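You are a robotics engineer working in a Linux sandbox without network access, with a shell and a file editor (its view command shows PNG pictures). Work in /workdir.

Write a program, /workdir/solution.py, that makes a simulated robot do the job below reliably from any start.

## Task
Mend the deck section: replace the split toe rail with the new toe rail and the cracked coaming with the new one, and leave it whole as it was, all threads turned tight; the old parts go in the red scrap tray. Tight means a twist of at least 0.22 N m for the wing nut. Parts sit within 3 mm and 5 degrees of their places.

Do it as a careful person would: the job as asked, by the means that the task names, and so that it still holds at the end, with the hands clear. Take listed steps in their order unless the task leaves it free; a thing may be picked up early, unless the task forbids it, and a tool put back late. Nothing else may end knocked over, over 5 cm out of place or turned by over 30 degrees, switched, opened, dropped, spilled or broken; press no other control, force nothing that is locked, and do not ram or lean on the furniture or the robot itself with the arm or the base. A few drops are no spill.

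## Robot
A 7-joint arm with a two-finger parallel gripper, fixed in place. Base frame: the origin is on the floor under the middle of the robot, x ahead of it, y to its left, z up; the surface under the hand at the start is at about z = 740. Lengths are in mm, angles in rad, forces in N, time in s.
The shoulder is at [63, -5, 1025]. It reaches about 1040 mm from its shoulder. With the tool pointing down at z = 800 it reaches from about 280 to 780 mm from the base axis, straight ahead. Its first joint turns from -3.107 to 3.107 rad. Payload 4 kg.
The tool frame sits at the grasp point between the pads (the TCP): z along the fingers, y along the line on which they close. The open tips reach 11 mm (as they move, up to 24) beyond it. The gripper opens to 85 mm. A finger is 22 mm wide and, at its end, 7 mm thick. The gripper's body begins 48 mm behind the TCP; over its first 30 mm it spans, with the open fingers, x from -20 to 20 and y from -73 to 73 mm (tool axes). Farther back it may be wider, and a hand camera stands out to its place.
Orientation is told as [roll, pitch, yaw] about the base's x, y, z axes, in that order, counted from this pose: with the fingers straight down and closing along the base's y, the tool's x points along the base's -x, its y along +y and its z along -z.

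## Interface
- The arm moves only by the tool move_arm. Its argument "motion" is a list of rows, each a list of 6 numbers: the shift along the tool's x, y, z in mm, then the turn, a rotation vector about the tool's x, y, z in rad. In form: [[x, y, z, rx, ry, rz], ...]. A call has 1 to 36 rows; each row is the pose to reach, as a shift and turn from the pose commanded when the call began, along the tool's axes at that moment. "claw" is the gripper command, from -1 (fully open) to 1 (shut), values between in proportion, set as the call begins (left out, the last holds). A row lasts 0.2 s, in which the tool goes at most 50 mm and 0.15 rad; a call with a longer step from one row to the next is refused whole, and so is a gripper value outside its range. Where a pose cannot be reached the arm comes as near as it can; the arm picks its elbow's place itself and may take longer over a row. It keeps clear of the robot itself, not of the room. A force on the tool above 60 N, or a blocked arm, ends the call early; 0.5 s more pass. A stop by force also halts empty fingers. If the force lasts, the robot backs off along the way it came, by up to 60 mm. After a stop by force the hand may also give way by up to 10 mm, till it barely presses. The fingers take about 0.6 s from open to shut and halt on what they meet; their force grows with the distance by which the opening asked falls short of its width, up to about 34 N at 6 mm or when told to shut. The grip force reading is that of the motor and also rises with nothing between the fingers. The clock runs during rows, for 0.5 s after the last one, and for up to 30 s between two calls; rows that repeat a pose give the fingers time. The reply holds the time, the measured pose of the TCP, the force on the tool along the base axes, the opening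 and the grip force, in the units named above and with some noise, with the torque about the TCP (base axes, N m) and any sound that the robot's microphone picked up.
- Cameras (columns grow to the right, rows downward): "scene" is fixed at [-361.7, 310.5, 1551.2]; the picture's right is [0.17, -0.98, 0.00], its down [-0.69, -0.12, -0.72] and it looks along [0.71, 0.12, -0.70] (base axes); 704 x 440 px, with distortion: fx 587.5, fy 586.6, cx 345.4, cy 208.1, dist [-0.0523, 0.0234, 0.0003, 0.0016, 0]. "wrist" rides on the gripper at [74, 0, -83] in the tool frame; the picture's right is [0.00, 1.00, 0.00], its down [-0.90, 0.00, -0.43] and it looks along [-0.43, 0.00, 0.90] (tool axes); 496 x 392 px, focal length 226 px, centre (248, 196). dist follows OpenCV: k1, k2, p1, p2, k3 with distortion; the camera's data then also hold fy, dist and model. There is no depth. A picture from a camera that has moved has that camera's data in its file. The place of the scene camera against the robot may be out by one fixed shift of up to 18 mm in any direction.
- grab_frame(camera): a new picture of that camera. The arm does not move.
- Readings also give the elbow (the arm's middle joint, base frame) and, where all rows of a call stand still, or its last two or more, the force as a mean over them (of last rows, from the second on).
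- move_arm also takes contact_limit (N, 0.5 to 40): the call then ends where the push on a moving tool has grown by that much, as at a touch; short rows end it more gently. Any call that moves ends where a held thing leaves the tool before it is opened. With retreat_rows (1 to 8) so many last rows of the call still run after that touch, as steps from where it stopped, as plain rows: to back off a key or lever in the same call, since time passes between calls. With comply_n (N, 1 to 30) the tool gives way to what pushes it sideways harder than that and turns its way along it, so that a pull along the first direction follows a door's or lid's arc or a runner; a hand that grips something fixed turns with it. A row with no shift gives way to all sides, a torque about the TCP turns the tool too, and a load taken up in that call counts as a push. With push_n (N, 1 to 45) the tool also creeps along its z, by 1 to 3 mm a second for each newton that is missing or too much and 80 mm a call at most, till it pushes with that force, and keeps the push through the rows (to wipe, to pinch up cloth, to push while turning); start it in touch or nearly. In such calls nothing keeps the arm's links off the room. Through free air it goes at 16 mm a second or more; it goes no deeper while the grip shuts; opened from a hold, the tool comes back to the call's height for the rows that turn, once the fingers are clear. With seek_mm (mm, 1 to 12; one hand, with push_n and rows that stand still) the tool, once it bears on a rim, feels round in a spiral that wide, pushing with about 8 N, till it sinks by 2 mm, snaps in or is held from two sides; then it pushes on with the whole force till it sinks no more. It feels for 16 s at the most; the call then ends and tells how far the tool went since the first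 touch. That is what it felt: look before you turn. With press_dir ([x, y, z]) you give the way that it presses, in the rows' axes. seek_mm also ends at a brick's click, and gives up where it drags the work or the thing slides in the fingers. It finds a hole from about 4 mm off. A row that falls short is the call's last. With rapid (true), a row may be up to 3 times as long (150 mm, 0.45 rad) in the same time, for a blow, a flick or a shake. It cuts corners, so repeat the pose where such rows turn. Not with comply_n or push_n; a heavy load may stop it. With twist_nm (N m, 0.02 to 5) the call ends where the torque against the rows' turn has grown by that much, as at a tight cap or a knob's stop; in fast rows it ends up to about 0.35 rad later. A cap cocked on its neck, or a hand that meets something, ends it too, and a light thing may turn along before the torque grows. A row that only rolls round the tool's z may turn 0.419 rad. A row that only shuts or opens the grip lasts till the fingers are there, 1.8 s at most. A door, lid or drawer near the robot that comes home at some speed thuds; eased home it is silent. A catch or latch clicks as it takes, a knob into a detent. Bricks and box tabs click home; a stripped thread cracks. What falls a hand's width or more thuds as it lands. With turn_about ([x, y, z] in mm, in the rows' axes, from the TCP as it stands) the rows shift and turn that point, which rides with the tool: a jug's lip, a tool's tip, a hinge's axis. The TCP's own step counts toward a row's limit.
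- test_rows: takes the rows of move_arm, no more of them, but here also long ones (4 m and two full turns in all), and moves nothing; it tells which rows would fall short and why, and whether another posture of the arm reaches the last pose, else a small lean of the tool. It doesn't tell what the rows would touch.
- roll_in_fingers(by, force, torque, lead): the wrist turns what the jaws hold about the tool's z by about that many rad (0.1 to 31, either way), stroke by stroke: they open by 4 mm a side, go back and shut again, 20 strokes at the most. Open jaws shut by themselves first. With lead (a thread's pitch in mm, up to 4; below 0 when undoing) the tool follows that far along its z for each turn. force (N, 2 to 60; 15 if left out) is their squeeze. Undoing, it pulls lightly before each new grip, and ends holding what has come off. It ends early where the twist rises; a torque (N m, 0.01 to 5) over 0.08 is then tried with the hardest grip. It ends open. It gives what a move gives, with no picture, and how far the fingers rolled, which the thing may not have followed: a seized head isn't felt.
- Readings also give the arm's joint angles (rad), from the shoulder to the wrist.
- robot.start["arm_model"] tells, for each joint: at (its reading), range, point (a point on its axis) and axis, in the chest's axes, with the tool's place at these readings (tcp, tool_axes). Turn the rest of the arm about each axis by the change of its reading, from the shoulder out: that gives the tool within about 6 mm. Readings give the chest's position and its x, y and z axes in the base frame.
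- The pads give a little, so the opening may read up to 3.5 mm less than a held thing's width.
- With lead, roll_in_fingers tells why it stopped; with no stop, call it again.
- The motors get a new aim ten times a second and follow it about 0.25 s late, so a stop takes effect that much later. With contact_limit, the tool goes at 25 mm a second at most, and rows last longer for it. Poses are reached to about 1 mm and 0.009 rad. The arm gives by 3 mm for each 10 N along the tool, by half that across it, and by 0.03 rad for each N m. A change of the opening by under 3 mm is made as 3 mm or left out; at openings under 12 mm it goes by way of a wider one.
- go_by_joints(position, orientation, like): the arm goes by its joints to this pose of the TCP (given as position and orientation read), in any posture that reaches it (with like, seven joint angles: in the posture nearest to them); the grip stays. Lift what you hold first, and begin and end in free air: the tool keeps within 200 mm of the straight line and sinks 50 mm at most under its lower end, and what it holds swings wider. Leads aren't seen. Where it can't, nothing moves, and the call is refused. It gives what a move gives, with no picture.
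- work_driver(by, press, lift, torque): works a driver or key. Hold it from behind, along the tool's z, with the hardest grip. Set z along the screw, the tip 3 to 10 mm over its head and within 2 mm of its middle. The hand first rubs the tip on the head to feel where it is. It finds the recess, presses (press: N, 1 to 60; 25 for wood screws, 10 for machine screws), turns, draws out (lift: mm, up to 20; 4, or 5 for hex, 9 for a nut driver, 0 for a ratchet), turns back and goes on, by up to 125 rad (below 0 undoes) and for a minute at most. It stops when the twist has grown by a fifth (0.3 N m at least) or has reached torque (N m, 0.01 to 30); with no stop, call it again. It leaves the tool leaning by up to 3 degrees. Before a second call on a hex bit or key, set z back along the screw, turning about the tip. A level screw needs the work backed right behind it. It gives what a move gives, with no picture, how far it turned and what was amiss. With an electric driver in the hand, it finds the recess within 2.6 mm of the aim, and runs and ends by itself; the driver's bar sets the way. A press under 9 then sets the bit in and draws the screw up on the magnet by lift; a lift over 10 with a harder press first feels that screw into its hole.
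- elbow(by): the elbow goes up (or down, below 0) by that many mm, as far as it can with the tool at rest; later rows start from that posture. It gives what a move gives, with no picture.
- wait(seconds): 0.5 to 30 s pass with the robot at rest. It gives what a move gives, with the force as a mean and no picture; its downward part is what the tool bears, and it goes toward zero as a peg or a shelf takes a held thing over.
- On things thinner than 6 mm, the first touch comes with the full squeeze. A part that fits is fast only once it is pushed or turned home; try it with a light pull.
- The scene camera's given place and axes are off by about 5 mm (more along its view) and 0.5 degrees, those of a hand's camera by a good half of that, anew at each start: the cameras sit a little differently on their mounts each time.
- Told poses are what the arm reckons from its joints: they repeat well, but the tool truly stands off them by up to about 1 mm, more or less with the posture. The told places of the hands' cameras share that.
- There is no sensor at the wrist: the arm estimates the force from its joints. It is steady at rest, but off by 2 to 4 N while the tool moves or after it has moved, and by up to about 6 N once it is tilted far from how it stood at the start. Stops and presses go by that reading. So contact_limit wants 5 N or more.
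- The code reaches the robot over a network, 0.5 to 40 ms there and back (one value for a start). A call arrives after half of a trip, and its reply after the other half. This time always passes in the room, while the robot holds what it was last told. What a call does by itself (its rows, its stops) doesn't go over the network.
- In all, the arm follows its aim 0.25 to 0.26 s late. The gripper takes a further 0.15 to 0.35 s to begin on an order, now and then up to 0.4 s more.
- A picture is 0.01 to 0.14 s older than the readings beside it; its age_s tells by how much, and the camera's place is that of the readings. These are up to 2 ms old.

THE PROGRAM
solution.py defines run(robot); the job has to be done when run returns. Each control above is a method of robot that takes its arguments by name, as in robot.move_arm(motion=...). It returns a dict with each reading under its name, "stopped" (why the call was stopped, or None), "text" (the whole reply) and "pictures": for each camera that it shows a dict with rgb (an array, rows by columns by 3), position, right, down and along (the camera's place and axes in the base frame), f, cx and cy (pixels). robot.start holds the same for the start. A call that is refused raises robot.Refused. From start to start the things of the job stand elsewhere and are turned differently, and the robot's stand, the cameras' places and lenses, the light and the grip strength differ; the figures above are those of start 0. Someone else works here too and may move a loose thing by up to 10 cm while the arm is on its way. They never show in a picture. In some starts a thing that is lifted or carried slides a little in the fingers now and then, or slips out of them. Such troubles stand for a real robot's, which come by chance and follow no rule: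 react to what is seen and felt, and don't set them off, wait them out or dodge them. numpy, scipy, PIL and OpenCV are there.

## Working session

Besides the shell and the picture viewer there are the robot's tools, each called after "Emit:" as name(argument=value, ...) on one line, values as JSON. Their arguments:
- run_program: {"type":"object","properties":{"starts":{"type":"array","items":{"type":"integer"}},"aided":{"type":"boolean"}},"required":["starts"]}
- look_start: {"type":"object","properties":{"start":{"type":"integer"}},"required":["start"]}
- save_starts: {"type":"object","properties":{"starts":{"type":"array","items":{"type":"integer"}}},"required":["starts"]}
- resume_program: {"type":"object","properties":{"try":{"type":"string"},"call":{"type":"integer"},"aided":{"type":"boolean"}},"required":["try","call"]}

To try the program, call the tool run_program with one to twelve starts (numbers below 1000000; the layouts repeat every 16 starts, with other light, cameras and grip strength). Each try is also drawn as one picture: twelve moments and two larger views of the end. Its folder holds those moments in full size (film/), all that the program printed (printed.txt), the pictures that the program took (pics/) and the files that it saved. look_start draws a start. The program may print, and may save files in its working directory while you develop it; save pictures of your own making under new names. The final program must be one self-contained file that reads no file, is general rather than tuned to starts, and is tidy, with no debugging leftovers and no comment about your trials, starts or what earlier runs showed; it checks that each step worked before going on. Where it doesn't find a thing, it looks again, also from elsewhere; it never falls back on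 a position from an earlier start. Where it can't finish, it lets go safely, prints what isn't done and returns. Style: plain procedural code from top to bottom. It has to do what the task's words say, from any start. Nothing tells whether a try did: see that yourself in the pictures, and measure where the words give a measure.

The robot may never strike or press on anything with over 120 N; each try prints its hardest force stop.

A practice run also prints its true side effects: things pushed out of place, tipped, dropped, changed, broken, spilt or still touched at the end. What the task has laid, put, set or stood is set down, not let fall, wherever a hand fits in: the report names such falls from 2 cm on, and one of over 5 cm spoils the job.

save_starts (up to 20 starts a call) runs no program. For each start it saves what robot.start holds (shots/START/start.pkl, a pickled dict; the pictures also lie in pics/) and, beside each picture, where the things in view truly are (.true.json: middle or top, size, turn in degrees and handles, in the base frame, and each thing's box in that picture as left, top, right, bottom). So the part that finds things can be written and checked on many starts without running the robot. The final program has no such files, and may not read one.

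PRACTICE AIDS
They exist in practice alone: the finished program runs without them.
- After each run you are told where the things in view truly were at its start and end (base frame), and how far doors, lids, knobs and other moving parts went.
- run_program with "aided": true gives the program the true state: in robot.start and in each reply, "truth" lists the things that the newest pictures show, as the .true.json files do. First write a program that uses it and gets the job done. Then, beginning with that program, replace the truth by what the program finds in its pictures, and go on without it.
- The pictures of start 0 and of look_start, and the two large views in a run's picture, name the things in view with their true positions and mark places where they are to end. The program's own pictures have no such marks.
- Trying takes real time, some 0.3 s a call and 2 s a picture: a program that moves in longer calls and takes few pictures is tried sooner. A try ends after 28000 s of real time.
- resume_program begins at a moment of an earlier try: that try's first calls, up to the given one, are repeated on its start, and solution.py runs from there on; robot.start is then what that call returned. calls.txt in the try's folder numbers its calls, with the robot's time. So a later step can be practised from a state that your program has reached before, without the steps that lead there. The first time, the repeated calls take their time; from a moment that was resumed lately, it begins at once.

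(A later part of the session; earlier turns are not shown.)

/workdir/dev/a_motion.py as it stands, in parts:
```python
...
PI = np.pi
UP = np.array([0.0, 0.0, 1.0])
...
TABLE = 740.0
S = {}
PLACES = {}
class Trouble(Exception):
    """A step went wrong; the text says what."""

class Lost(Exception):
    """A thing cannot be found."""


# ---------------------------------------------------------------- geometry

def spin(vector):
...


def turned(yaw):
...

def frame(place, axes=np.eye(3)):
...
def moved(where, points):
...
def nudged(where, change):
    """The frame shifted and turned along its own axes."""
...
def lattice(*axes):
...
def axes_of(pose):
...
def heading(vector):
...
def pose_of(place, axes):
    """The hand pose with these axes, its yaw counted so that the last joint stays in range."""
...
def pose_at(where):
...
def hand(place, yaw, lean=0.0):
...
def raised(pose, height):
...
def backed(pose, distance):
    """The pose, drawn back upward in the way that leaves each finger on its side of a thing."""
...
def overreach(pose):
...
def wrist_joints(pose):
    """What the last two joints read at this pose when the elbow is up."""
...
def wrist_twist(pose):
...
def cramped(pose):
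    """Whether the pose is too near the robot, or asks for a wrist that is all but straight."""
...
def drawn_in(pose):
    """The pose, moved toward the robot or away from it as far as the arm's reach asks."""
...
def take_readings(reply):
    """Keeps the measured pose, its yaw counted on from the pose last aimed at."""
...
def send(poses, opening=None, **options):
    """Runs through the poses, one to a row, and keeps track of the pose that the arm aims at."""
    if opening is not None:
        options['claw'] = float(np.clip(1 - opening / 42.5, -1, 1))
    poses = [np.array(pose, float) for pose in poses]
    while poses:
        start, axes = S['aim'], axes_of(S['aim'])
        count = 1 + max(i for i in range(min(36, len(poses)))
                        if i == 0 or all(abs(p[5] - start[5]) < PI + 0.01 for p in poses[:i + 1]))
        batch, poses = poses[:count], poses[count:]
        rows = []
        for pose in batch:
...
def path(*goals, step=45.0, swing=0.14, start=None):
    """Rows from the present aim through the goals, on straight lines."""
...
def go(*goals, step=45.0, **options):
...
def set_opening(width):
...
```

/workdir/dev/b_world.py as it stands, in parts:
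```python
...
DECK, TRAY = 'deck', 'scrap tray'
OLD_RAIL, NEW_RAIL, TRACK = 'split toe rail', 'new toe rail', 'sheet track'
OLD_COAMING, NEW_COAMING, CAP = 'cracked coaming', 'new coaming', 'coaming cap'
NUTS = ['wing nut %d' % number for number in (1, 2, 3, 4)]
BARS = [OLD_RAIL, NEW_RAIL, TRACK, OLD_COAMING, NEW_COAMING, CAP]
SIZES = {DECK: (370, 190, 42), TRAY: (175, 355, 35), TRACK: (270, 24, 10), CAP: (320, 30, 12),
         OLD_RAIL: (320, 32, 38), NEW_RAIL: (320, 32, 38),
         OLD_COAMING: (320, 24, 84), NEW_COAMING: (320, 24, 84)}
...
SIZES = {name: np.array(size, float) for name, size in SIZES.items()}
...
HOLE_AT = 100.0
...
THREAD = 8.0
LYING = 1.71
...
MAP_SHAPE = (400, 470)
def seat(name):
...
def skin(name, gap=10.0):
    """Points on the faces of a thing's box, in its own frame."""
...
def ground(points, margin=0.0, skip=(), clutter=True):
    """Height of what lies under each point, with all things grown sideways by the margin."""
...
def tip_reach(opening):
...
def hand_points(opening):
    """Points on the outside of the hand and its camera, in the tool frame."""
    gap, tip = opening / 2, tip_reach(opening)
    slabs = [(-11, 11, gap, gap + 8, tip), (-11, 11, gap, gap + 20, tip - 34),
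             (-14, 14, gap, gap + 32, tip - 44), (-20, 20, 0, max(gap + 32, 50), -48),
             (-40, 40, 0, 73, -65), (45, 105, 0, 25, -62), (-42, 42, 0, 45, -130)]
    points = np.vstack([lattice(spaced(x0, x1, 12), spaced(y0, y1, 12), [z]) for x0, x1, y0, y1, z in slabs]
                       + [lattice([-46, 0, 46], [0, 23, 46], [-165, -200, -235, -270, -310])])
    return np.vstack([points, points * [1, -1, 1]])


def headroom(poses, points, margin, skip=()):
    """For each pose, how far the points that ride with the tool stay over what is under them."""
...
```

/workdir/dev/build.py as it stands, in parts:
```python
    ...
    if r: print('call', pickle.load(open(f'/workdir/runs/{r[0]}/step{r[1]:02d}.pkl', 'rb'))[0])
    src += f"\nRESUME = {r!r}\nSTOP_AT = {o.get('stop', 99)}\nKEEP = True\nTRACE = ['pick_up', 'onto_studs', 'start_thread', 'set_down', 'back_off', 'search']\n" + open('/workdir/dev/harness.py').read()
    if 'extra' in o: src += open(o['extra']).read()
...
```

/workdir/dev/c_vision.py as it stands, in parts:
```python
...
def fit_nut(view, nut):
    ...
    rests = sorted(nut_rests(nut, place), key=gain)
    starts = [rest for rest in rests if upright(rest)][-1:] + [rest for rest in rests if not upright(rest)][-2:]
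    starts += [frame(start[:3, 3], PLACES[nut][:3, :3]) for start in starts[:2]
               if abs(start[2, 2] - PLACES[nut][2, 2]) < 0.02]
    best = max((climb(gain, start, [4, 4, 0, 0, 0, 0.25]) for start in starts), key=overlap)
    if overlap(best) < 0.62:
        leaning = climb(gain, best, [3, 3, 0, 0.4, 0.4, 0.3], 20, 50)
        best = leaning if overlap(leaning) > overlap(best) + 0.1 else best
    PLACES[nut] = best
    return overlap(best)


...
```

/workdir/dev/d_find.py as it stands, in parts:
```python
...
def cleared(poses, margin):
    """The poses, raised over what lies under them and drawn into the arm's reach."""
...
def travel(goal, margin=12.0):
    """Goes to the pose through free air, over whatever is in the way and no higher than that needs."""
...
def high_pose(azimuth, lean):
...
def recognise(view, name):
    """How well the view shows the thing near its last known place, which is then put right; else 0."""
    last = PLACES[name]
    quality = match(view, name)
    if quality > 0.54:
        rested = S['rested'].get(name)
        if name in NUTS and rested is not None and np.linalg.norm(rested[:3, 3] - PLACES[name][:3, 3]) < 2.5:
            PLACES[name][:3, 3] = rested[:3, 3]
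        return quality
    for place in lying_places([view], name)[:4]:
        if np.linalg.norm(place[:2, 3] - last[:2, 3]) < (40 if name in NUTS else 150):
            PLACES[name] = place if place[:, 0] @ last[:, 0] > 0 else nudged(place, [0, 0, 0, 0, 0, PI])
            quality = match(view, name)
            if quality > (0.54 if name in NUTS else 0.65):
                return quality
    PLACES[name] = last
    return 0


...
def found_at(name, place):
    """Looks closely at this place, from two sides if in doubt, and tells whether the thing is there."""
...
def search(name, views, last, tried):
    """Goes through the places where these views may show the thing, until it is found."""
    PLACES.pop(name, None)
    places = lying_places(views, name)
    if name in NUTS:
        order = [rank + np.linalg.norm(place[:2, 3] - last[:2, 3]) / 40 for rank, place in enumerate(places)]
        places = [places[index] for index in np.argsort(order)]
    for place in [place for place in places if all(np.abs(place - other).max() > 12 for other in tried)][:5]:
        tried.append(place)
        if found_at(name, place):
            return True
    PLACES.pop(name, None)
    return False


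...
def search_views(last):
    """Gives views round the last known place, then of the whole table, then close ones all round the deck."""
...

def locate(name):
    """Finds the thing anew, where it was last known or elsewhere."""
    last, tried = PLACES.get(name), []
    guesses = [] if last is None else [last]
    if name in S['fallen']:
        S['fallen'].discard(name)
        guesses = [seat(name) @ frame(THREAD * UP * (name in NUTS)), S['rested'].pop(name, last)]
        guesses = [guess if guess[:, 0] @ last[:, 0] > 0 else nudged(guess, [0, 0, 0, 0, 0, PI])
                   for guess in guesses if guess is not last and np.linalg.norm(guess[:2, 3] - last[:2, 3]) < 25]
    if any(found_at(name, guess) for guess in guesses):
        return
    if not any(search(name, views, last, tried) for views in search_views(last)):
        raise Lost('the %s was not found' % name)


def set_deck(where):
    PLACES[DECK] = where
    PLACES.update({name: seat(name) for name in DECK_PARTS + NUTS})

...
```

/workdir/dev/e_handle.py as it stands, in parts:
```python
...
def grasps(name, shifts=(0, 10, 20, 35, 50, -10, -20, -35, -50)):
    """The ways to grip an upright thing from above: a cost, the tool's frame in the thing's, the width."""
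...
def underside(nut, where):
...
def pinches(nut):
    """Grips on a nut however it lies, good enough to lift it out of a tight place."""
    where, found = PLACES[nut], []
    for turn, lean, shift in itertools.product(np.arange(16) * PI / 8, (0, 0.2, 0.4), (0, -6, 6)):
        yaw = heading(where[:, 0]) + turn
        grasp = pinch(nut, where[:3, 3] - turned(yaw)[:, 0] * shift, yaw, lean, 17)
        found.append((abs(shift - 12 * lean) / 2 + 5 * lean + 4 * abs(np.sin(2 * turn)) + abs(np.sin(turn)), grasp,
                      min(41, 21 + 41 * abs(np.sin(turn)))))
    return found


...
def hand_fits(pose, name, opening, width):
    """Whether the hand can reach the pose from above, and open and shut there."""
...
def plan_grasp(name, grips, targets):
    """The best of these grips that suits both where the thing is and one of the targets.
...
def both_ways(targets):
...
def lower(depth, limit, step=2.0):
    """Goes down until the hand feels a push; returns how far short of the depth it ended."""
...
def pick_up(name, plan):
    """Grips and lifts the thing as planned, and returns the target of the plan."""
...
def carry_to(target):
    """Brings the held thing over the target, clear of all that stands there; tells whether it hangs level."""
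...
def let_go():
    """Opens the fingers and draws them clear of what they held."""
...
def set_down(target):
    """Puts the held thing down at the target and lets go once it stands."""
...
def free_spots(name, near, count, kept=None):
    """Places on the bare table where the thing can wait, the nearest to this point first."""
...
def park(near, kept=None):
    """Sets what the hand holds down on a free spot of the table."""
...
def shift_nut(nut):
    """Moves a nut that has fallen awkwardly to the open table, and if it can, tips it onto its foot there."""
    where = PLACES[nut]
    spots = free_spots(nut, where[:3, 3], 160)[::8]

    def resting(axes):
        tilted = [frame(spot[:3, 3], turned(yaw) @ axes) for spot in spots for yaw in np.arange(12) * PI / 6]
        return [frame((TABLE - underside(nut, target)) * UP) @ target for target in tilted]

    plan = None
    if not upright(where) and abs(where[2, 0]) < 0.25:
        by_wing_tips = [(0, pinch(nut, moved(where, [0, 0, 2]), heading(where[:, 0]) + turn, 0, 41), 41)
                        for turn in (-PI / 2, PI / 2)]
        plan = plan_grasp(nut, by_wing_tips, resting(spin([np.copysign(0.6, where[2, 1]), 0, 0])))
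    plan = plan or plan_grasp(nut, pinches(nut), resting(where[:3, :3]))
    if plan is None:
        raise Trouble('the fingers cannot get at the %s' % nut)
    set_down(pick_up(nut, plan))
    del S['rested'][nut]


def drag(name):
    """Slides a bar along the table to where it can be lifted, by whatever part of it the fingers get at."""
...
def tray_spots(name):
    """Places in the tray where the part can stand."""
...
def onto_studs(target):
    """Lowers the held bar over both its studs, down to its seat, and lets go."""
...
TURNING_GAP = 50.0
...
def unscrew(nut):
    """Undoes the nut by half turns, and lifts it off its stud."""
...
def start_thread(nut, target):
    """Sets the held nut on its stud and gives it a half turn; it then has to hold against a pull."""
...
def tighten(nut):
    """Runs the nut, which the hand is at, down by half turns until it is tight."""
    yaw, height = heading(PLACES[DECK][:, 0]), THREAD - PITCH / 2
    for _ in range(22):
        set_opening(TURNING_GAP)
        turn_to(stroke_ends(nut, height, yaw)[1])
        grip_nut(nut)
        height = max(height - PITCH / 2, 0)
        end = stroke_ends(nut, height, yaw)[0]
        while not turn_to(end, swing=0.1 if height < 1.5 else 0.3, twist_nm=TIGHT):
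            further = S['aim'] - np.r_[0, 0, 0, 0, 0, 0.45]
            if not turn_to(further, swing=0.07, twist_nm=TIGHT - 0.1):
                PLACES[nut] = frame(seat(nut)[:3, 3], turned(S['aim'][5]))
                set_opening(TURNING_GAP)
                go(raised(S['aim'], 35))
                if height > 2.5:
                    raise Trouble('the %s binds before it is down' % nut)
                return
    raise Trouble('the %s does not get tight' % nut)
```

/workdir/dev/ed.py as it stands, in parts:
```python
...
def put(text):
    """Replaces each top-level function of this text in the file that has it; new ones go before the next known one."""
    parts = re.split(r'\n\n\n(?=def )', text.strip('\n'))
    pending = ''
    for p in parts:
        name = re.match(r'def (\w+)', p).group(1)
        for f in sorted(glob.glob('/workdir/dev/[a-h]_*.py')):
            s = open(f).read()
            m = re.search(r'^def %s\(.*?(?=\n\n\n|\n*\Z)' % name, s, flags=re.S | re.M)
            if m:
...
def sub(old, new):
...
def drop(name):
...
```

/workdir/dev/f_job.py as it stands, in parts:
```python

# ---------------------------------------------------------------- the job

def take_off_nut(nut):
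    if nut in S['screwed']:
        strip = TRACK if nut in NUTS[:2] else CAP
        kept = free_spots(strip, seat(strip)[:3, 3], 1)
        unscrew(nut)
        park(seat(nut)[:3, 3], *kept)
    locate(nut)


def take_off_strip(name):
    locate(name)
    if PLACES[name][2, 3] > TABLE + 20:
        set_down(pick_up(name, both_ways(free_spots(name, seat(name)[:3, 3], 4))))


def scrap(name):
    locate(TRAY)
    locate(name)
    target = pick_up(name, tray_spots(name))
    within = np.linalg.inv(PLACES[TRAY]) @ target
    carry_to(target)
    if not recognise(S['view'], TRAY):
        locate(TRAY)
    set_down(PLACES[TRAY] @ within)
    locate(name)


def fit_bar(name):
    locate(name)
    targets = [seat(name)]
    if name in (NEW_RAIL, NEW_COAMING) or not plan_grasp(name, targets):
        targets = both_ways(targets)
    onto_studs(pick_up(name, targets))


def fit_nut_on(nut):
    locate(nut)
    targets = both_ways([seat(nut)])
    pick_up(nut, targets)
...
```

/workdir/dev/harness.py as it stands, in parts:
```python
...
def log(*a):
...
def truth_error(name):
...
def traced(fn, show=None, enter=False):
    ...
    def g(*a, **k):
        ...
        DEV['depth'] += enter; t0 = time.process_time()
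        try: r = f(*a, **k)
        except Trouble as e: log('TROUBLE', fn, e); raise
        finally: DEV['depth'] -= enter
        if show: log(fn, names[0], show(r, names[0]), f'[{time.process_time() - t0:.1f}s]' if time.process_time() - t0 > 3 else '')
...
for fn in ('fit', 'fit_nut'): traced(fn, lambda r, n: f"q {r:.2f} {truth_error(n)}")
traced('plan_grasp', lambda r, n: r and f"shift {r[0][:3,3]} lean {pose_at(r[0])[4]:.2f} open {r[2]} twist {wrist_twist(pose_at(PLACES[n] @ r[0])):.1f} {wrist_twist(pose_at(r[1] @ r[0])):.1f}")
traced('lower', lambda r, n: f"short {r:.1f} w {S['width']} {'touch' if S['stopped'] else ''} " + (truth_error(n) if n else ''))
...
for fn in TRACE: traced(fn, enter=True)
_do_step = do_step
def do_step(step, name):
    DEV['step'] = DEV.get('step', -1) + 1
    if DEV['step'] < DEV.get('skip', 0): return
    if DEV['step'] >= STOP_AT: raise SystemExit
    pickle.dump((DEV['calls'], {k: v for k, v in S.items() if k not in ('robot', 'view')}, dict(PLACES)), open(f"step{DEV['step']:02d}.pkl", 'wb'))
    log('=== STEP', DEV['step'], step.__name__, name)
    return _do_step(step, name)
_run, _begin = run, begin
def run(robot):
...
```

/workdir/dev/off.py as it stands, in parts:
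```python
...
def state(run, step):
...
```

```bash
cd /workdir; cat > /tmp/e.py <<'EOF'
import sys; sys.path.insert(0,'/workdir/dev')
from ed import *
put('''
def facing(where, like):
    """The frame, or the same turned end for end, whichever points as the other does."""
    return where if where[:, 0] @ like[:, 0] > 0 else nudged(where, [0, 0, 0, 0, 0, PI])


def upright(where):
    return where[2, 2] > 0.95
''')
sub('''    PLACES[nut] = best
''','''    PLACES[nut] = facing(best, PLACES[nut])
''')
sub('''place if place[:, 0] @ last[:, 0] > 0 else nudged(place, [0, 0, 0, 0, 0, PI])
            quality''','''facing(place, last)
            quality''')
sub('''        if found_at(name, place):
''','''        if found_at(name, place if last is None else facing(place, last)):
''')
sub('min(41, 21 + 41','min(41, 24 + 41')
sub('''class Lost(Exception):
    """A thing cannot be found."""


''','')
sub('''    if opening is not None:
        options['claw']''','''    S['in view'] = None
    if opening is not None:
        options['claw']''')
put('''
def locate(name):
    """Finds the thing anew, where it was last known or elsewhere."""
    if S['in view'] == name:
        return
    last, tried = PLACES.get(name), []
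    guesses = [] if last is None else [last]
    if name in S['fallen']:
        S['fallen'].discard(name)
        guesses = [seat(name) @ frame(THREAD * UP * (name in NUTS)), S['rested'].pop(name, last)]
        guesses = [facing(guess, last) for guess in guesses
                   if guess is not last and np.linalg.norm(guess[:2, 3] - last[:2, 3]) < 25]
    if not (any(found_at(name, guess) for guess in guesses)
            or any(search(name, views, last, tried) for views in search_views(last))):
        PLACES.update({} if last is None else {name: last})
        raise Trouble('the %s was not found' % name)
    S['in view'] = name
''')
# fetch moves to the job file
s = open('/workdir/dev/e_handle.py').read()
drop('fetch')
sub('''                PLACES[nut] = frame(seat(nut)[:3, 3], turned(S['aim'][5]))
''','''                PLACES[nut] = frame(seat(nut)[:3, 3] + height * UP, turned(S['aim'][5]))
''')
open('/workdir/dev/f_job.py','w').write('''

# ---------------------------------------------------------------- the job

def on_stud(nut):
    return np.abs(PLACES[nut] - seat(nut))[:3, 3].max() < THREAD + 2 and upright(PLACES[nut])


def on_table(name):
    return moved(PLACES[name], skin(name))[:, 2].max() < TABLE + SIZES[name][2] + 8


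def in_tray(name):
    points = moved(np.linalg.inv(PLACES[TRAY]) @ PLACES[name], skin(name))
    return (np.abs(points[:, :2]) < SIZES[TRAY][:2] / 2).all() and points[:, 2].min() < 0


def seated(name):
    ends = lattice([-HOLE_AT, HOLE_AT], [0], [0])
    return np.abs(moved(PLACES[name], ends) - moved(facing(seat(name), PLACES[name]), ends)).max() < 4.5


def fetch(name, targets, second_best=()):
    """Finds the thing and picks it up for one of the targets, first moving it to where that can be done."""
    for _ in range(6):
        if name not in S['screwed']:
            locate(name)
        if name in NUTS and on_stud(name):
            unscrew(name)
            return targets[0]
        grips = grasps(name) if name in BARS or upright(PLACES[name]) else []
        plan = plan_grasp(name, grips, targets) or plan_grasp(name, grips, second_best)
        if plan:
            return pick_up(name, plan)
        if name in NUTS:
            shift_nut(name)
            continue
        plan = plan_grasp(name, grips, both_ways(free_spots(name, PLACES[DECK][:3, 3], 6)))
        if plan:
            set_down(pick_up(name, plan))
        else:
            drag(name)
    raise Trouble('the %s does not come to lie where it can be gripped' % name)


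def take_off_nut(nut):
    if nut not in S['screwed']:
        locate(nut)
    if not on_table(nut):
        strip = TRACK if nut in NUTS[:2] else CAP
        kept = free_spots(strip, seat(strip)[:3, 3], 1)
        fetch(nut, both_ways(free_spots(nut, seat(nut)[:3, 3], 4, *kept)))
        park(seat(nut)[:3, 3], *kept)
        locate(nut)
    if not on_table(nut):
        raise Trouble('the %s is not on the table' % nut)


def take_off_strip(name):
    locate(name)
    if not on_table(name):
        set_down(fetch(name, both_ways(free_spots(name, seat(name)[:3, 3], 4))))
        locate(name)
    if not on_table(name):
        raise Trouble('the %s is not on the table' % name)


def scrap(name):
    locate(TRAY)
    locate(name)
    if not in_tray(name) or (name not in S['rested'] and plan_grasp(name, grasps(name), tray_spots(name))):
        target = fetch(name, tray_spots(name))
        within = np.linalg.inv(PLACES[TRAY]) @ target
        carry_to(target)
        if not recognise(S['view'], TRAY):
            locate(TRAY)
        set_down(PLACES[TRAY] @ within)
        locate(name)
    if not in_tray(name):
        raise Trouble('the %s is not in the tray' % name)


def fit_bar(name):
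    targets = both_ways([seat(name)])
    onto_studs(fetch(name, targets[:1], targets[1:]) if name in (TRACK, CAP) else fetch(name, targets))
    locate(name)
    if not seated(name):
        raise Trouble('the %s is not on its seat' % name)


def fit_nut_on(nut):
    targets = both_ways([seat(nut)])
    fetch(nut, targets)
    start_thread(nut, max(targets, key=lambda target: pose_at(target @ S['grasp'])[5]))
    tighten(nut)


def steps():
    """The steps of the job in their order, each with the thing it deals with and the words for it."""
    for old, new, strip, nuts in ((OLD_RAIL, NEW_RAIL, TRACK, NUTS[:2]), (OLD_COAMING, NEW_COAMING, CAP, NUTS[2:])):
        yield from [(take_off_nut, nut, 'take off the %s') for nut in nuts]
        yield take_off_strip, strip, 'take off the %s'
        yield scrap, old, 'put the %s in the tray'
        yield fit_bar, new, 'fit the %s'
        yield fit_bar, strip, 'put the %s back'
        yield from [(fit_nut_on, nut, 'screw the %s on tight') for nut in nuts]
    yield scrap, OLD_RAIL, 'see that the %s is still in the tray'
    yield scrap, OLD_COAMING, 'see that the %s is still in the tray'


def back_off():
    """Frees the hand after a step went wrong; what it still holds is set down first."""
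    if S['held']:
        park(S['aim'][:3])
    set_opening(max(TURNING_GAP, min(85, S['width'] + 10)))
    go(drawn_in(backed(S['aim'], 50)))


def give_up():
    """Lowers what the hand may still hold until it stands, lets go of it and draws back."""
    if S['held']:
        lower(S['aim'][2] - TABLE, 8, step=5)
        let_go()
    back_off()


def attempt(action, *things, tries=6):
    """Runs the action, backing off and starting it anew after each trouble; tells whether it came through."""
    for count in range(tries):
        try:
            if count:
                back_off()
            action(*things)
            return True
        except (Trouble, S['robot'].Refused) as trouble:
            print('Trouble: %s.' % trouble)
    return False


def begin(robot):
    start = robot.start
    PLACES.clear()
    S.clear()
    S.update(robot=robot, held=None, screwed=set(NUTS), fallen=set(), rested={}, felt={}, mount=np.zeros(6),
             clutter=np.full(MAP_SHAPE, TABLE), table=np.zeros(MAP_SHAPE, np.uint8),
             aim=pose_of(np.array(start['position'], float), axes_of([0, 0, 0, *start['orientation']])))
    take_readings(start)


def run(robot):
    begin(robot)
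    left = list(steps())
    if attempt(survey, tries=2):
        while left and attempt(*left[0][:2]):
            del left[0]
    if left:
        attempt(give_up, tries=1)
    attempt(travel, high_pose(0.6, 0.3), tries=2)
    for _, name, words in left:
        print('Not done: %s.' % (words % name))
    if not left:
        print('The deck section is mended.')
''')
h = open('/workdir/dev/harness.py').read()
h = h.replace('''_do_step = do_step
def do_step(step, name):
''','''_do_step = attempt
def attempt(step, *names, **k):
    if k: return _do_step(step, *names, **k)
    name = names[0]
''').replace("DEV.get('skip', 0): return\n", "DEV.get('skip', 0): return True\n")
h = h.replace("open {r[2]} twist {wrist_twist(pose_at(PLACES[n] @ r[0])):.1f} {wrist_twist(pose_at(r[1] @ r[0])):.1f}", "open {r[2]} twist {wrist_twist(pose_at(PLACES[n] @ r[0])):.1f} {wrist_twist(pose_at(r[3] @ r[0])):.1f} endlean {pose_at(r[3] @ r[0])[4]:.2f}")
h = h.replace("if k not in ('robot', 'view')}", "if k not in ('robot',)}")
h = h.replace("_run, _begin = run, begin", "_print = print\ndef print(*a, **k):\n    if 'file' not in k: log('SAID', *a)\n    _print(*a, **k)\n_run, _begin = run, begin")
h = h.replace("except Trouble as e: log('TROUBLE', fn, e); raise\n", "")
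h = h.replace("        try: r = f(*a, **k)\n                finally", "        try: r = f(*a, **k)\n        finally")
open('/workdir/dev/harness.py','w').write(h)
b = open('/workdir/dev/build.py').read().replace("'search']", "'search', 'shift_nut', 'drag', 'unscrew']")
open('/workdir/dev/build.py','w').write(b)
l = open('/workdir/dev/lg.py').read().replace("'TROUBLE', ", "'SAID', 'shift_nut', 'drag', ")
open('/workdir/dev/lg.py','w').write(l)
EOF
python /tmp/e.py
cat > /tmp/x.py <<'EOF'

def steps():
    for n in NUTS:
        yield drop_nut, n, '%s'
        yield ready_nut, n, '%s'
def ready_nut(nut):
    fetch(nut, both_ways([seat(nut)]))
    log('NOTE fetched', S['width'], truth_error(nut))
    park(seat(nut)[:3,3])
def drop_nut(nut):
    rng = np.random.default_rng(int(abs(PLACES[NEW_RAIL][0,3]*100)) + NUTS.index(nut))
    if nut not in S['screwed']: return
    unscrew(nut)
    k = NUTS.index(nut)
    u = [(rng.uniform(-150,150), rng.uniform(-20,20)), (rng.uniform(-260,-200), rng.uniform(-100,100)), (rng.uniform(-100,100), rng.uniform(130,160)), (rng.uniform(-150,150), rng.uniform(-60,60))][k]
    p = moved(PLACES[DECK], [*u, 0]); p[2] = max(ground(p[None], 10, [nut])[0] + 70, 830)
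    pose = hand(p, heading(p) - PI + rng.uniform(-1,1), rng.uniform(0.2, 0.7)); pose[3] = rng.uniform(-.5,.5)
    travel(cleared([pose], 15)[0]); S['held'] = None; S['fallen'].add(nut)
    set_opening(50); go(raised(S['aim'], 30))
    log('NOTE dropped at', moved(np.linalg.inv(PLACES[DECK]), PLACES[nut][:3,3]))
EOF
python dev/build.py extra=/tmp/x.py; sed -n 24,40p dev/harness.py
```

```text
    ts = [t for t in DEV['truth'] if t['name'] == key and 'centre' in t]
    F = PLACES[name]
    own = np.linalg.inv(PLACES[DECK]) @ F if DECK in PLACES else F
    s = f"at {own[:3,3]} yaw {np.degrees(heading(own[:,0])):.0f} up {F[2,2]:.2f}"
    if not ts: return s
    t = min(ts, key=lambda t: np.linalg.norm(F[:3,3] - t['centre']))
    return s + f" err {F[:3,:3].T @ (F[:3,3] - t['centre'])} {np.degrees(wrap(heading(F[:,0]) - np.radians(t['yaw']), PI)):.1f} tilt {t['tilt']}"
def traced(fn, show=None, enter=False):
    f = globals()[fn]
    @functools.wraps(f)
    def g(*a, **k):
        names = [x for x in a if isinstance(x, str)] + [x[0] for x in a if isinstance(x, list) and x and isinstance(x[0], str)] or [S.get('held')]
        if enter: log('>', fn, names[0])
        DEV['depth'] += enter; t0 = time.process_time()
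        try: r = f(*a, **k)
        finally: DEV['depth'] -= enter
        if show: log(fn, names[0], show(r, names[0]), f'[{time.process_time() - t0:.1f}s]' if time.process_time() - t0 > 3 else '')
```

Emit:
run_program(starts=[0,5,9], aided=true)

```text
start 0: the program ran to its end; ended at 261 s after 139 calls; force stops 0; side effects: none; picture: runs/023_start0/film.png
truly, at the start (base frame, mm): new toe rail middle [205.0, 627.0, 759.0], turned 49.0 degrees; sheet track middle [295.0, 366.0, 825.0], turned -45.0 degrees; new coaming middle [156.0, 725.0, 782.0], turned 32.0 degrees; coaming cap middle [373.0, 443.0, 872.0], turned -45.0 degrees; wing nut middle [224.0, 436.0, 840.0], turned -45.0 degrees; wing nut middle [366.0, 295.0, 840.0], turned -45.0 degrees; wing nut middle [302.0, 514.0, 888.0], turned -45.0 degrees; wing nut middle [443.0, 373.0, 888.0], turned -45.0 degrees; split toe rail middle [295.0, 366.0, 801.0], turned -45.0 degrees; cracked coaming middle [373.0, 443.0, 824.0], turned -45.0 degrees; red scrap tray top [583.0, 209.0, 744.0], turned -45.0 degrees; red scrap tray middle [583.0, 209.0, 757.0], turned -45.0 degrees
truly, at the end (base frame, mm): new toe rail middle [205.0, 627.0, 759.0], turned 49.0 degrees; sheet track middle [295.0, 366.0, 825.0], turned -45.0 degrees; new coaming middle [156.0, 725.0, 782.0], turned 32.0 degrees; coaming cap middle [373.0, 443.0, 872.0], turned -45.0 degrees; wing nut middle [224.0, 436.0, 840.0], turned -45.0 degrees; wing nut middle [434.0, 341.0, 789.0], turned 131.0 degrees; wing nut middle [302.0, 514.0, 888.0], turned -45.0 degrees; wing nut middle [443.0, 373.0, 888.0], turned -45.0 degrees; split toe rail middle [295.0, 366.0, 801.0], turned -45.0 degrees;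 cracked coaming middle [373.0, 443.0, 824.0], turned -45.0 degrees; red scrap tray top [583.0, 209.0, 744.0], turned -45.0 degrees; red scrap tray middle [583.0, 209.0, 757.0], turned -45.0 degrees
Trouble: the fingers cannot get at the wing nut 1.
Trouble: the fingers cannot get at the wing nut 1.
Trouble: the fingers cannot get at the wing nut 1.
Trouble: the fingers cannot get at the wing nut 1.
Trouble: the fingers cannot get at the wing nut 1.
Trouble: the fingers cannot get at the wing nut 1.
Not done: wing nut 1.
Not done: wing nut 2.
Not done: wing nut 2.
Not done: wing nut 3.
Not done: wing nut 3.
Not done: wing nut 4.
Not done: wing nut 4.

start 5: the program ran to its end; ended at 327 s after 172 calls; force stops 0; side effects: none; picture: runs/023_start5/film.png
truly, at the start (base frame, mm): new toe rail middle [254.0, 566.0, 759.0], turned 43.0 degrees; sheet track middle [401.0, 330.0, 825.0], turned -45.0 degrees; new coaming middle [195.0, 698.0, 782.0], turned 78.0 degrees; coaming cap middle [479.0, 408.0, 872.0], turned -45.0 degrees; wing nut middle [330.0, 401.0, 840.0], turned -45.0 degrees; wing nut middle [472.0, 260.0, 840.0], turned -45.0 degrees; wing nut middle [408.0, 479.0, 888.0], turned -45.0 degrees; wing nut middle [549.0, 337.0, 888.0], turned -45.0 degrees; split toe rail middle [401.0, 330.0, 801.0], turned -45.0 degrees; cracked coaming middle [479.0, 408.0, 824.0], turned -45.0 degrees; red scrap tray top [689.0, 173.0, 744.0], turned -45.0 degrees
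truly, at the end (base frame, mm): new toe rail middle [254.0, 566.0, 759.0], turned 43.0 degrees; sheet track middle [401.0, 330.0, 825.0], turned -45.0 degrees; new coaming middle [195.0, 698.0, 782.0], turned 78.0 degrees; coaming cap middle [479.0, 408.0, 872.0], turned -45.0 degrees; wing nut middle [330.0, 401.0, 840.0], turned -45.0 degrees; wing nut middle [408.0, 479.0, 888.0], turned -45.0 degrees; wing nut middle [549.0, 337.0, 888.0], turned -45.0 degrees; split toe rail middle [401.0, 330.0, 801.0], turned -45.0 degrees; cracked coaming middle [479.0, 408.0, 824.0], turned -45.0 degrees; red scrap tray top [689.0, 173.0, 744.0], turned -45.0 degrees
Trouble: the fingers cannot get at the wing nut 1.
Trouble: the fingers cannot get at the wing nut 1.
Trouble: the fingers cannot get at the wing nut 1.
Trouble: the fingers cannot get at the wing nut 1.
Trouble: the fingers cannot get at the wing nut 1.
Trouble: the fingers cannot get at the wing nut 1.
Not done: wing nut 1.
Not done: wing nut 2.
Not done: wing nut 2.
Not done: wing nut 3.
Not done: wing nut 3.
Not done: wing nut 4.
Not done: wing nut 4.

start 9: the program ran to its end; ended at 732 s after 437 calls; force stops 0; side effects: none; picture: runs/023_start9/film.png
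truly, at the start (base frame, mm): new toe rail middle [406.0, 532.0, 759.0], turned 44.0 degrees; sheet track middle [507.0, 295.0, 825.0], turned -45.0 degrees; new coaming middle [350.0, 617.0, 782.0], turned -135.0 degrees; coaming cap middle [585.0, 373.0, 872.0], turned -45.0 degrees; wing nut middle [436.0, 366.0, 840.0], turned -45.0 degrees; wing nut middle [578.0, 224.0, 840.0], turned -45.0 degrees; wing nut middle [514.0, 443.0, 888.0], turned -45.0 degrees; wing nut middle [655.0, 302.0, 888.0], turned -45.0 degrees; split toe rail middle [507.0, 295.0, 801.0], turned -45.0 degrees; cracked coaming middle [585.0, 373.0, 824.0], turned -45.0 degrees; red scrap tray top [795.0, 138.0, 744.0], turned -45.0 degrees
truly, at the end (base frame, mm): new toe rail middle [406.0, 532.0, 759.0], turned 44.0 degrees; sheet track middle [507.0, 295.0, 825.0], turned -45.0 degrees; new coaming middle [350.0, 617.0, 782.0], turned -135.0 degrees; coaming cap middle [585.0, 373.0, 872.0], turned -45.0 degrees; wing nut middle [436.0, 366.0, 840.0], turned -45.0 degrees; wing nut middle [432.0, 244.0, 747.0], turned 99.0 degrees; wing nut middle [514.0, 443.0, 888.0], turned -45.0 degrees; wing nut middle [655.0, 302.0, 888.0], turned -45.0 degrees; split toe rail middle [507.0, 295.0, 801.0], turned -45.0 degrees; cracked coaming middle [585.0, 373.0, 824.0], turned -45.0 degrees; red scrap tray top [795.0, 138.0, 744.0], turned -45.0 degrees
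Trouble: the fingers cannot get at the wing nut 1.
Trouble: the fingers did not close on the wing nut 1.
Trouble: the fingers did not close on the wing nut 1.
Trouble: the wing nut 1 does not come to lie where it can be gripped.
Trouble: the wing nut 1 does not come to lie where it can be gripped.
Trouble: the wing nut 1 does not come to lie where it can be gripped.
Not done: wing nut 1.
Not done: wing nut 2.
Not done: wing nut 2.
Not done: wing nut 3.
Not done: wing nut 3.
Not done: wing nut 4.
Not done: wing nut 4.
```

```bash
cd /workdir; python dev/lg.py 023_start0 60 135 | grep -v torque | head -24;  python dev/lg.py 023_start5 60 175 | grep -v torque | head -22; python dev/lg.py 023_start9 60 260 | grep -v torque | head -70
```

```text
## 023_start0  139    261 
 96 180 ! move_arm [368.3, 382.2, 916.8] w 50.0 ['heard: thud']
 97 181 NOTE dropped at [ 33.9 11.7 142. ]
 97 181 === STEP 1 ready_nut wing nut 1
 107 0 > search wing nut 1
 111 0 fit_nut wing nut 1 q 0.82 at [116.5 24.5 28. ] yaw 174 up -0.14 err [-0.6 0.1 0.8] -1.8 tilt 98 
 111 0 plan_grasp wing nut 1 None 
 111 0 plan_grasp wing nut 1 None 
 111 0 > shift_nut wing nut 1
 111 0 free_spots wing nut 1 160 [120. 154.] [4.0s]
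 111 0 plan_grasp wing nut 1 None 
 111 0 plan_grasp wing nut 1 None 
 111 0 SAID Trouble: the fingers cannot get at the wing nut 1.
 111 0 > back_off None
 116 0 fit_nut wing nut 1 q 0.81 at [116.4 24.2 28. ] yaw 175 up -0.14 err [-0.6 0.1 0.4] -0.8 tilt 98 
 116 0 plan_grasp wing nut 1 None 
 116 0 plan_grasp wing nut 1 None 
 116 0 > shift_nut wing nut 1
 116 0 free_spots wing nut 1 160 [120. 154.] [3.8s]
 116 0 plan_grasp wing nut 1 None 
 116 0 plan_grasp wing nut 1 None 
 116 0 SAID Trouble: the fingers cannot get at the wing nut 1.
 116 0 > back_off None
 121 0 fit_nut wing nut 1 q 0.81 at [116.1 24. 28. ] yaw 173 up -0.14 err [-0.3 0. 0.3] -2.4 tilt 98 
## 023_start5  172    327 
 107 200 ! move_arm [624.4, 595.3, 1069.2] w 50.0 ['heard: thud']
 108 201 NOTE dropped at [-30. 299. 296.]
 108 201 === STEP 1 ready_nut wing nut 1
 117 0 > search wing nut 1
 120 0 fit_nut wing nut 1 q 0.25 at [237.1 202.6 24.5] yaw -127 up 1.00 err [-203.4 17.8 -102.5] 52.7 tilt 0 
 120 0 fit_nut wing nut 1 q 0.30 at [232.5 212.1 24.5] yaw -94 up 1.00 err [-168.1 123.1 -102.5] 86.6 tilt 0 
 123 0 fit_nut wing nut 1 q 0.05 at [-187. 376.2 -14. ] yaw -91 up -0.14 err [-292.2 72.3 -184.3] 49.1 tilt 180 
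 126 0 fit_nut wing nut 1 q 0.57 at [ 2.1 80.2 31.5] yaw -140 up 1.00 err [-1.2 1.5 -0.5] -0.0 tilt 180 
 129 0 fit_nut wing nut 1 q 0.63 at [ 0.7 80.3 31.5] yaw -140 up 1.00 err [-0.2 0.5 -0.5] 0.2 tilt 180 
 129 0 plan_grasp wing nut 1 None 
 129 0 plan_grasp wing nut 1 None 
 129 0 > shift_nut wing nut 1
 129 0 free_spots wing nut 1 160 [ 30. 154.] [6.7s]
 129 0 plan_grasp wing nut 1 None 
 129 0 SAID Trouble: the fingers cannot get at the wing nut 1.
 129 0 > back_off None
 134 0 fit_nut wing nut 1 q 0.58 at [ 1.1 80.3 31.5] yaw -139 up 1.00 err [-0.5 0.8 -0.5] 1.4 tilt 180 
 137 0 fit_nut wing nut 1 q 0.54 at [ 2.1 80.3 31.5] yaw -141 up 1.00 err [-1.2 1.4 -0.5] -1.0 tilt 180 
 137 0 plan_grasp wing nut 1 None 
 137 0 plan_grasp wing nut 1 None 
 137 0 > shift_nut wing nut 1
## 023_start9  437    732 
 96 181 NOTE dropped at [-68. -12.6 113. ]
 96 181 === STEP 1 ready_nut wing nut 1
 106 0 > search wing nut 1
 110 0 fit_nut wing nut 1 q 0.83 at [-36.3 -20.2 28. ] yaw -128 up -0.14 err [ 1.9 -0. 0.2] 5.5 tilt 98 
 110 0 plan_grasp wing nut 1 None 
 110 0 plan_grasp wing nut 1 None 
 110 0 > shift_nut wing nut 1
 110 0 free_spots wing nut 1 160 [ -40. -146.] [4.7s]
 110 0 plan_grasp wing nut 1 None 
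 110 0 plan_grasp wing nut 1 None 
 110 0 SAID Trouble: the fingers cannot get at the wing nut 1.
 110 0 > back_off None
 115 0 fit_nut wing nut 1 q 0.84 at [-35.7 -20.2 28. ] yaw -130 up -0.14 err [ 1.5 -0.1 0.7] 3.5 tilt 98 
 115 0 plan_grasp wing nut 1 None 
 115 0 plan_grasp wing nut 1 None 
 115 0 > shift_nut wing nut 1
 115 0 free_spots wing nut 1 160 [ -40. -146.] [4.8s]
 115 0 plan_grasp wing nut 1 None 
 115 0 plan_grasp wing nut 1 shift [ -0.8 -19.8 -3.6] lean -0.80 open 65 twist 0.3 1.8 endlean 0.20 
 115 0 > pick_up wing nut 1
 119 0 fit_nut wing nut 1 q 0.82 at [-35.4 -19.5 28. ] yaw -128 up -0.14 err [ 0.9 -0.1 0.5] 4.6 tilt 98 
 122 229 SAID Trouble: the fingers did not close on the wing nut 1.
 122 229 > back_off None
 127 0 fit_nut wing nut 1 q 0.81 at [-31.1 -16.9 28. ] yaw -82 up -0.14 err [ 1.1 0. -0.3] 0.3 tilt 98 
 127 0 plan_grasp wing nut 1 None 
 127 0 plan_grasp wing nut 1 None 
 127 0 > shift_nut wing nut 1
 127 0 free_spots wing nut 1 160 [ -30. -146.] [4.4s]
 127 0 plan_grasp wing nut 1 None 
 127 0 plan_grasp wing nut 1 shift [ -1.2 -19.9 -2.8] lean -0.03 open 48.0 twist 0.4 1.4 endlean 0.20 
 127 0 > pick_up wing nut 1
 131 0 fit_nut wing nut 1 q 0.81 at [-30.9 -17.4 28. ] yaw -83 up -0.14 err [ 1.6 0. -0.1] -1.1 tilt 98 
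 134 250 SAID Trouble: the fingers did not close on the wing nut 1.
 134 250 > back_off None
 139 0 fit_nut wing nut 1 q 0.80 at [-24.6 -19.3 28. ] yaw -83 up -0.14 err [ 0. -0. 0.] -2.4 tilt 98 
 139 0 plan_grasp wing nut 1 None 
 139 0 plan_grasp wing nut 1 None 
 139 0 > shift_nut wing nut 1
 139 0 free_spots wing nut 1 160 [ -20. -146.] [4.8s]
 139 0 plan_grasp wing nut 1 None 
 139 0 plan_grasp wing nut 1 shift [ -1.2 -19.9 -2.8] lean -0.03 open 40.0 twist 0.4 1.4 endlean 0.20 
 139 0 > pick_up wing nut 1
 143 0 fit_nut wing nut 1 q 0.81 at [-24.4 -19.8 28. ] yaw -83 up -0.14 err [ 0.5 -0. 0.1] -2.4 tilt 98 
 147 270 > set_down wing nut 1
 150 277 lower wing nut 1 short 7.7 w 17.5 touch at [ -19.9 -146. -14. ] yaw -54 up -0.14 err [ 0.5 3.4 -2.6] -17.6 tilt 83 
 155 0 fit_nut wing nut 1 q 0.84 at [ -18.4 -139.4 -14. ] yaw -35 up -0.14 err [-0.4 -0.1 0.7] 0.2 tilt 98 
 155 0 plan_grasp wing nut 1 None 
 155 0 plan_grasp wing nut 1 None 
 155 0 > shift_nut wing nut 1
 155 0 free_spots wing nut 1 160 [ -20. -146.] [4.6s]
 155 0 plan_grasp wing nut 1 None 
 155 0 plan_grasp wing nut 1 shift [ 4.8 -19.9 -2.8] lean -0.03 open 48.0 twist 1.7 1.7 endlean 0.20 
 155 0 > pick_up wing nut 1
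 159 0 fit_nut wing nut 1 q 0.90 at [ -18.2 -140.6 -14. ] yaw -35 up -0.14 err [ 0.5 0. -0.1] 0.6 tilt 98 
 163 297 > set_down wing nut 1
 166 302 lower wing nut 1 short 7.1 w 18.0 touch at [ -20.2 -146.6 -15. ] yaw -35 up -0.14 err [ 0. 2.2 -1.5] 4.2 tilt 90 
 171 0 fit_nut wing nut 1 q 0.84 at [ -20. -141.2 -14. ] yaw -38 up -0.14 err [-0.4 -0. 0.3] 0.6 tilt 98 
 171 0 plan_grasp wing nut 1 None 
 171 0 plan_grasp wing nut 1 None 
 171 0 > shift_nut wing nut 1
 171 0 free_spots wing nut 1 160 [ -20. -146.] [4.2s]
 171 0 plan_grasp wing nut 1 None 
 171 0 plan_grasp wing nut 1 shift [ 4.8 -19.9 -2.8] lean -0.03 open 48.0 twist 1.6 1.6 endlean 0.20 
 171 0 > pick_up wing nut 1
 175 0 fit_nut wing nut 1 q 0.89 at [ -19.8 -142. -14. ] yaw -38 up -0.14 err [ 0.3 0. -0.2] 0.7 tilt 98 
 179 320 > set_down wing nut 1
 182 324 lower wing nut 1 short 7.7 w 18.0 touch at [ -19.5 -145.9 -14.1] yaw -38 up -0.14 err [-0.9 1.3 -1.5] 2.8 tilt 92 
 187 0 fit_nut wing nut 1 q 0.86 at [ -17.2 -144.4 -14. ] yaw -42 up -0.14 err [-1.2 -0. 0. ] -1.6 tilt 98 
 187 0 plan_grasp wing nut 1 None 
```

```bash
cd /workdir; cat > /tmp/e.py <<'EOF'
import sys; sys.path.insert(0,'/workdir/dev')
from ed import *
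sub('''(-40, 40, 0, 73, -65), (45, 105, 0, 25, -62)''','''(-20, 20, 0, 73, -65), (-40, 40, 0, 45, -78), (45, 105, 0, 25, -62)''')
sub('''             (-20, 20, 0, 73, -65), (-40, 40, 0, 45, -78), (45, 105, 0, 25, -62), (-42, 42, 0, 45, -130)]''','''             (-20, 20, 0, 73, -65), (-40, 40, 0, 45, -78), (45, 105, 0, 25, -62), (-42, 42, 0, 45, -130)]''')
put('''
def pinch(nut, point, turn, width):
    """The tool's frame in the nut's, so turned, with the fingertips at this point and just over the ground."""
    axes = axes_of([0, 0, 0, *turn])
    floor = ground(PLACES[nut][None, :3, 3], 0, [nut], False)[0]
    tip = np.r_[point[:2], floor + 1 + 11 * abs(axes[2, 0]) + (width / 2 + 20) * abs(axes[2, 1])]
    return np.linalg.inv(PLACES[nut]) @ frame(tip - tip_reach(width) * axes[:, 2], axes)


def pinches(nut):
    """Grips on a nut however it lies, good enough to lift it out of a tight place."""
    where, found = PLACES[nut], []
    for turn, lean, shift in itertools.product(np.arange(24) * PI / 12, (0, 0.15, 0.3, 0.45, 0.6, -0.15, -0.3),
                                               (0, -4, 4, -8, 8)):
        yaw = heading(where[:, 0]) + turn
        grasp = pinch(nut, where[:3, 3] - turned(yaw)[:, 0] * shift, (0, lean, yaw), 17)
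        found.append((abs(shift + 12 * lean) / 2 + 5 * abs(lean) + 3 * abs(np.sin(2 * turn)) + abs(np.sin(turn)),
                      grasp, min(41, 20 + 36 * abs(np.sin(turn)))))
    return found
''')
sub('''[(0, pinch(nut, moved(where, [0, 0, 2]), heading(where[:, 0]) + turn, 0, 41), 41)''','''[(0, pinch(nut, moved(where, [0, 0, 7]), (0, 0, heading(where[:, 0]) + turn), 41), 41)''')
EOF
python /tmp/e.py; cat > /tmp/t.py <<'EOF'
exec(open('/workdir/dev/off.py').read())
state('023_start9', 1); nut=NUTS[0]
D=PLACES[DECK]
where = PLACES[nut] = frame(moved(D,[-20,-146,-14]), turned(1.0)@spin([LYING,0,0]))
spots = free_spots(nut, where[:3, 3], 160)[::8]
def resting(axes):
    tilted = [frame(spot[:3, 3], turned(yaw) @ axes) for spot in spots for yaw in np.arange(12) * PI / 6]
    return [frame((TABLE - underside(nut, target)) * UP) @ target for target in tilted]
T = resting(spin([0.6,0,0]))
for turn in (-PI/2, PI/2):
    g = pinch(nut, moved(where,[0,0,7]), (0,0,heading(where[:,0])+turn), 41)
    print('here', pose_at(where@g), hand_fits(pose_at(where@g), nut, 57, 41))
    for t in T[:12]:
        p = pose_at(t@g); print(p, overreach(p).round(), cramped(p), np.round(wrist_joints(p),2), headroom([p], hand_points(41), 2.5,[nut]))
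EOF
python /tmp/t.py
```

```text
here [435.67 242.24 763.15   0.     0.    -0.57] False
[429.84 257.36 766.74   0.    -1.11  -1.57] -67.0 False [1.84 0.46] [-150.74]
[424.15 255.84 766.74   0.    -1.11  -1.05] -170.0 False [1.44 0.41] [-81.74]
[419.98 251.67 766.74   0.    -1.11  -0.52] -302.0 False [1.14 0.12] [-39.74]
[418.45 245.98 766.74   0.    -1.11  -0.  ] -442.0 True [-1.27 -0.42] [-39.74]
[419.98 240.29 766.74   0.    -1.11   0.52] -530.0 True [-2.08 -0.17] [-39.74]
[424.15 236.12 766.74   0.    -1.11  -5.24] -472.0 True [-1.43  0.5 ] [-39.74]
[429.84 234.6  766.74   0.    -1.11  -4.71] -337.0 False [1.11 0.01] [-39.74]
[435.53 236.12 766.74   0.    -1.11  -4.19] -200.0 False [ 1.35 -0.37] [-39.74]
[439.7  240.29 766.74   0.    -1.11  -3.67] -88.0 False [ 1.74 -0.47] [-81.74]
[441.22 245.98 766.74   0.    -1.11  -3.14] -14.0 False [ 2.17 -0.39] [-129.74]
[439.7  251.67 766.74   0.    -1.11  -2.62] 15.0 False [ 2.52 -0.06] [-129.74]
[435.53 255.84 766.74   0.    -1.11  -2.09] -3.0 False [2.28 0.35] [-129.74]
here [435.67 242.24 763.15   0.     0.    -3.71] False
[429.84 257.36 766.74   0.     1.11  -4.71] -67.0 False [ 1.84 -2.68] [-64.4]
[424.15 255.84 766.74  -0.     1.11  -4.19] -170.0 False [ 1.44 -2.73] [-73.27]
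[419.98 251.67 766.74   0.     1.11  -3.67] -302.0 False [ 1.14 -3.03] [-4.27]
[418.45 245.98 766.74  -0.     1.11  -3.14] -442.0 True [-1.27 -3.56] [7.04]
[419.98 240.29 766.74   0.     1.11  -2.62] -530.0 True [-2.08 -3.31] [7.04]
[424.15 236.12 766.74   0.     1.11  -2.09] -472.0 True [-1.43  3.64] [7.04]
[429.84 234.6  766.74   0.     1.11  -1.57] -337.0 False [1.11 3.15] [7.04]
[435.53 236.12 766.74  -0.     1.11  -1.05] -200.0 False [1.35 2.77] [-4.27]
[439.7  240.29 766.74  -0.     1.11  -0.52] -88.0 False [1.74 2.67] [-52.27]
[441.22 245.98 766.74  -0.     1.11  -0.  ] -14.0 False [2.17 2.75] [-68.96]
[439.7  251.67 766.74  -0.     1.11   0.52] 15.0 False [2.52 3.08] [-84.53]
[435.53 255.84 766.74  -0.     1.11  -5.24] -3.0 False [ 2.28 -2.8 ] [-85.4]
```

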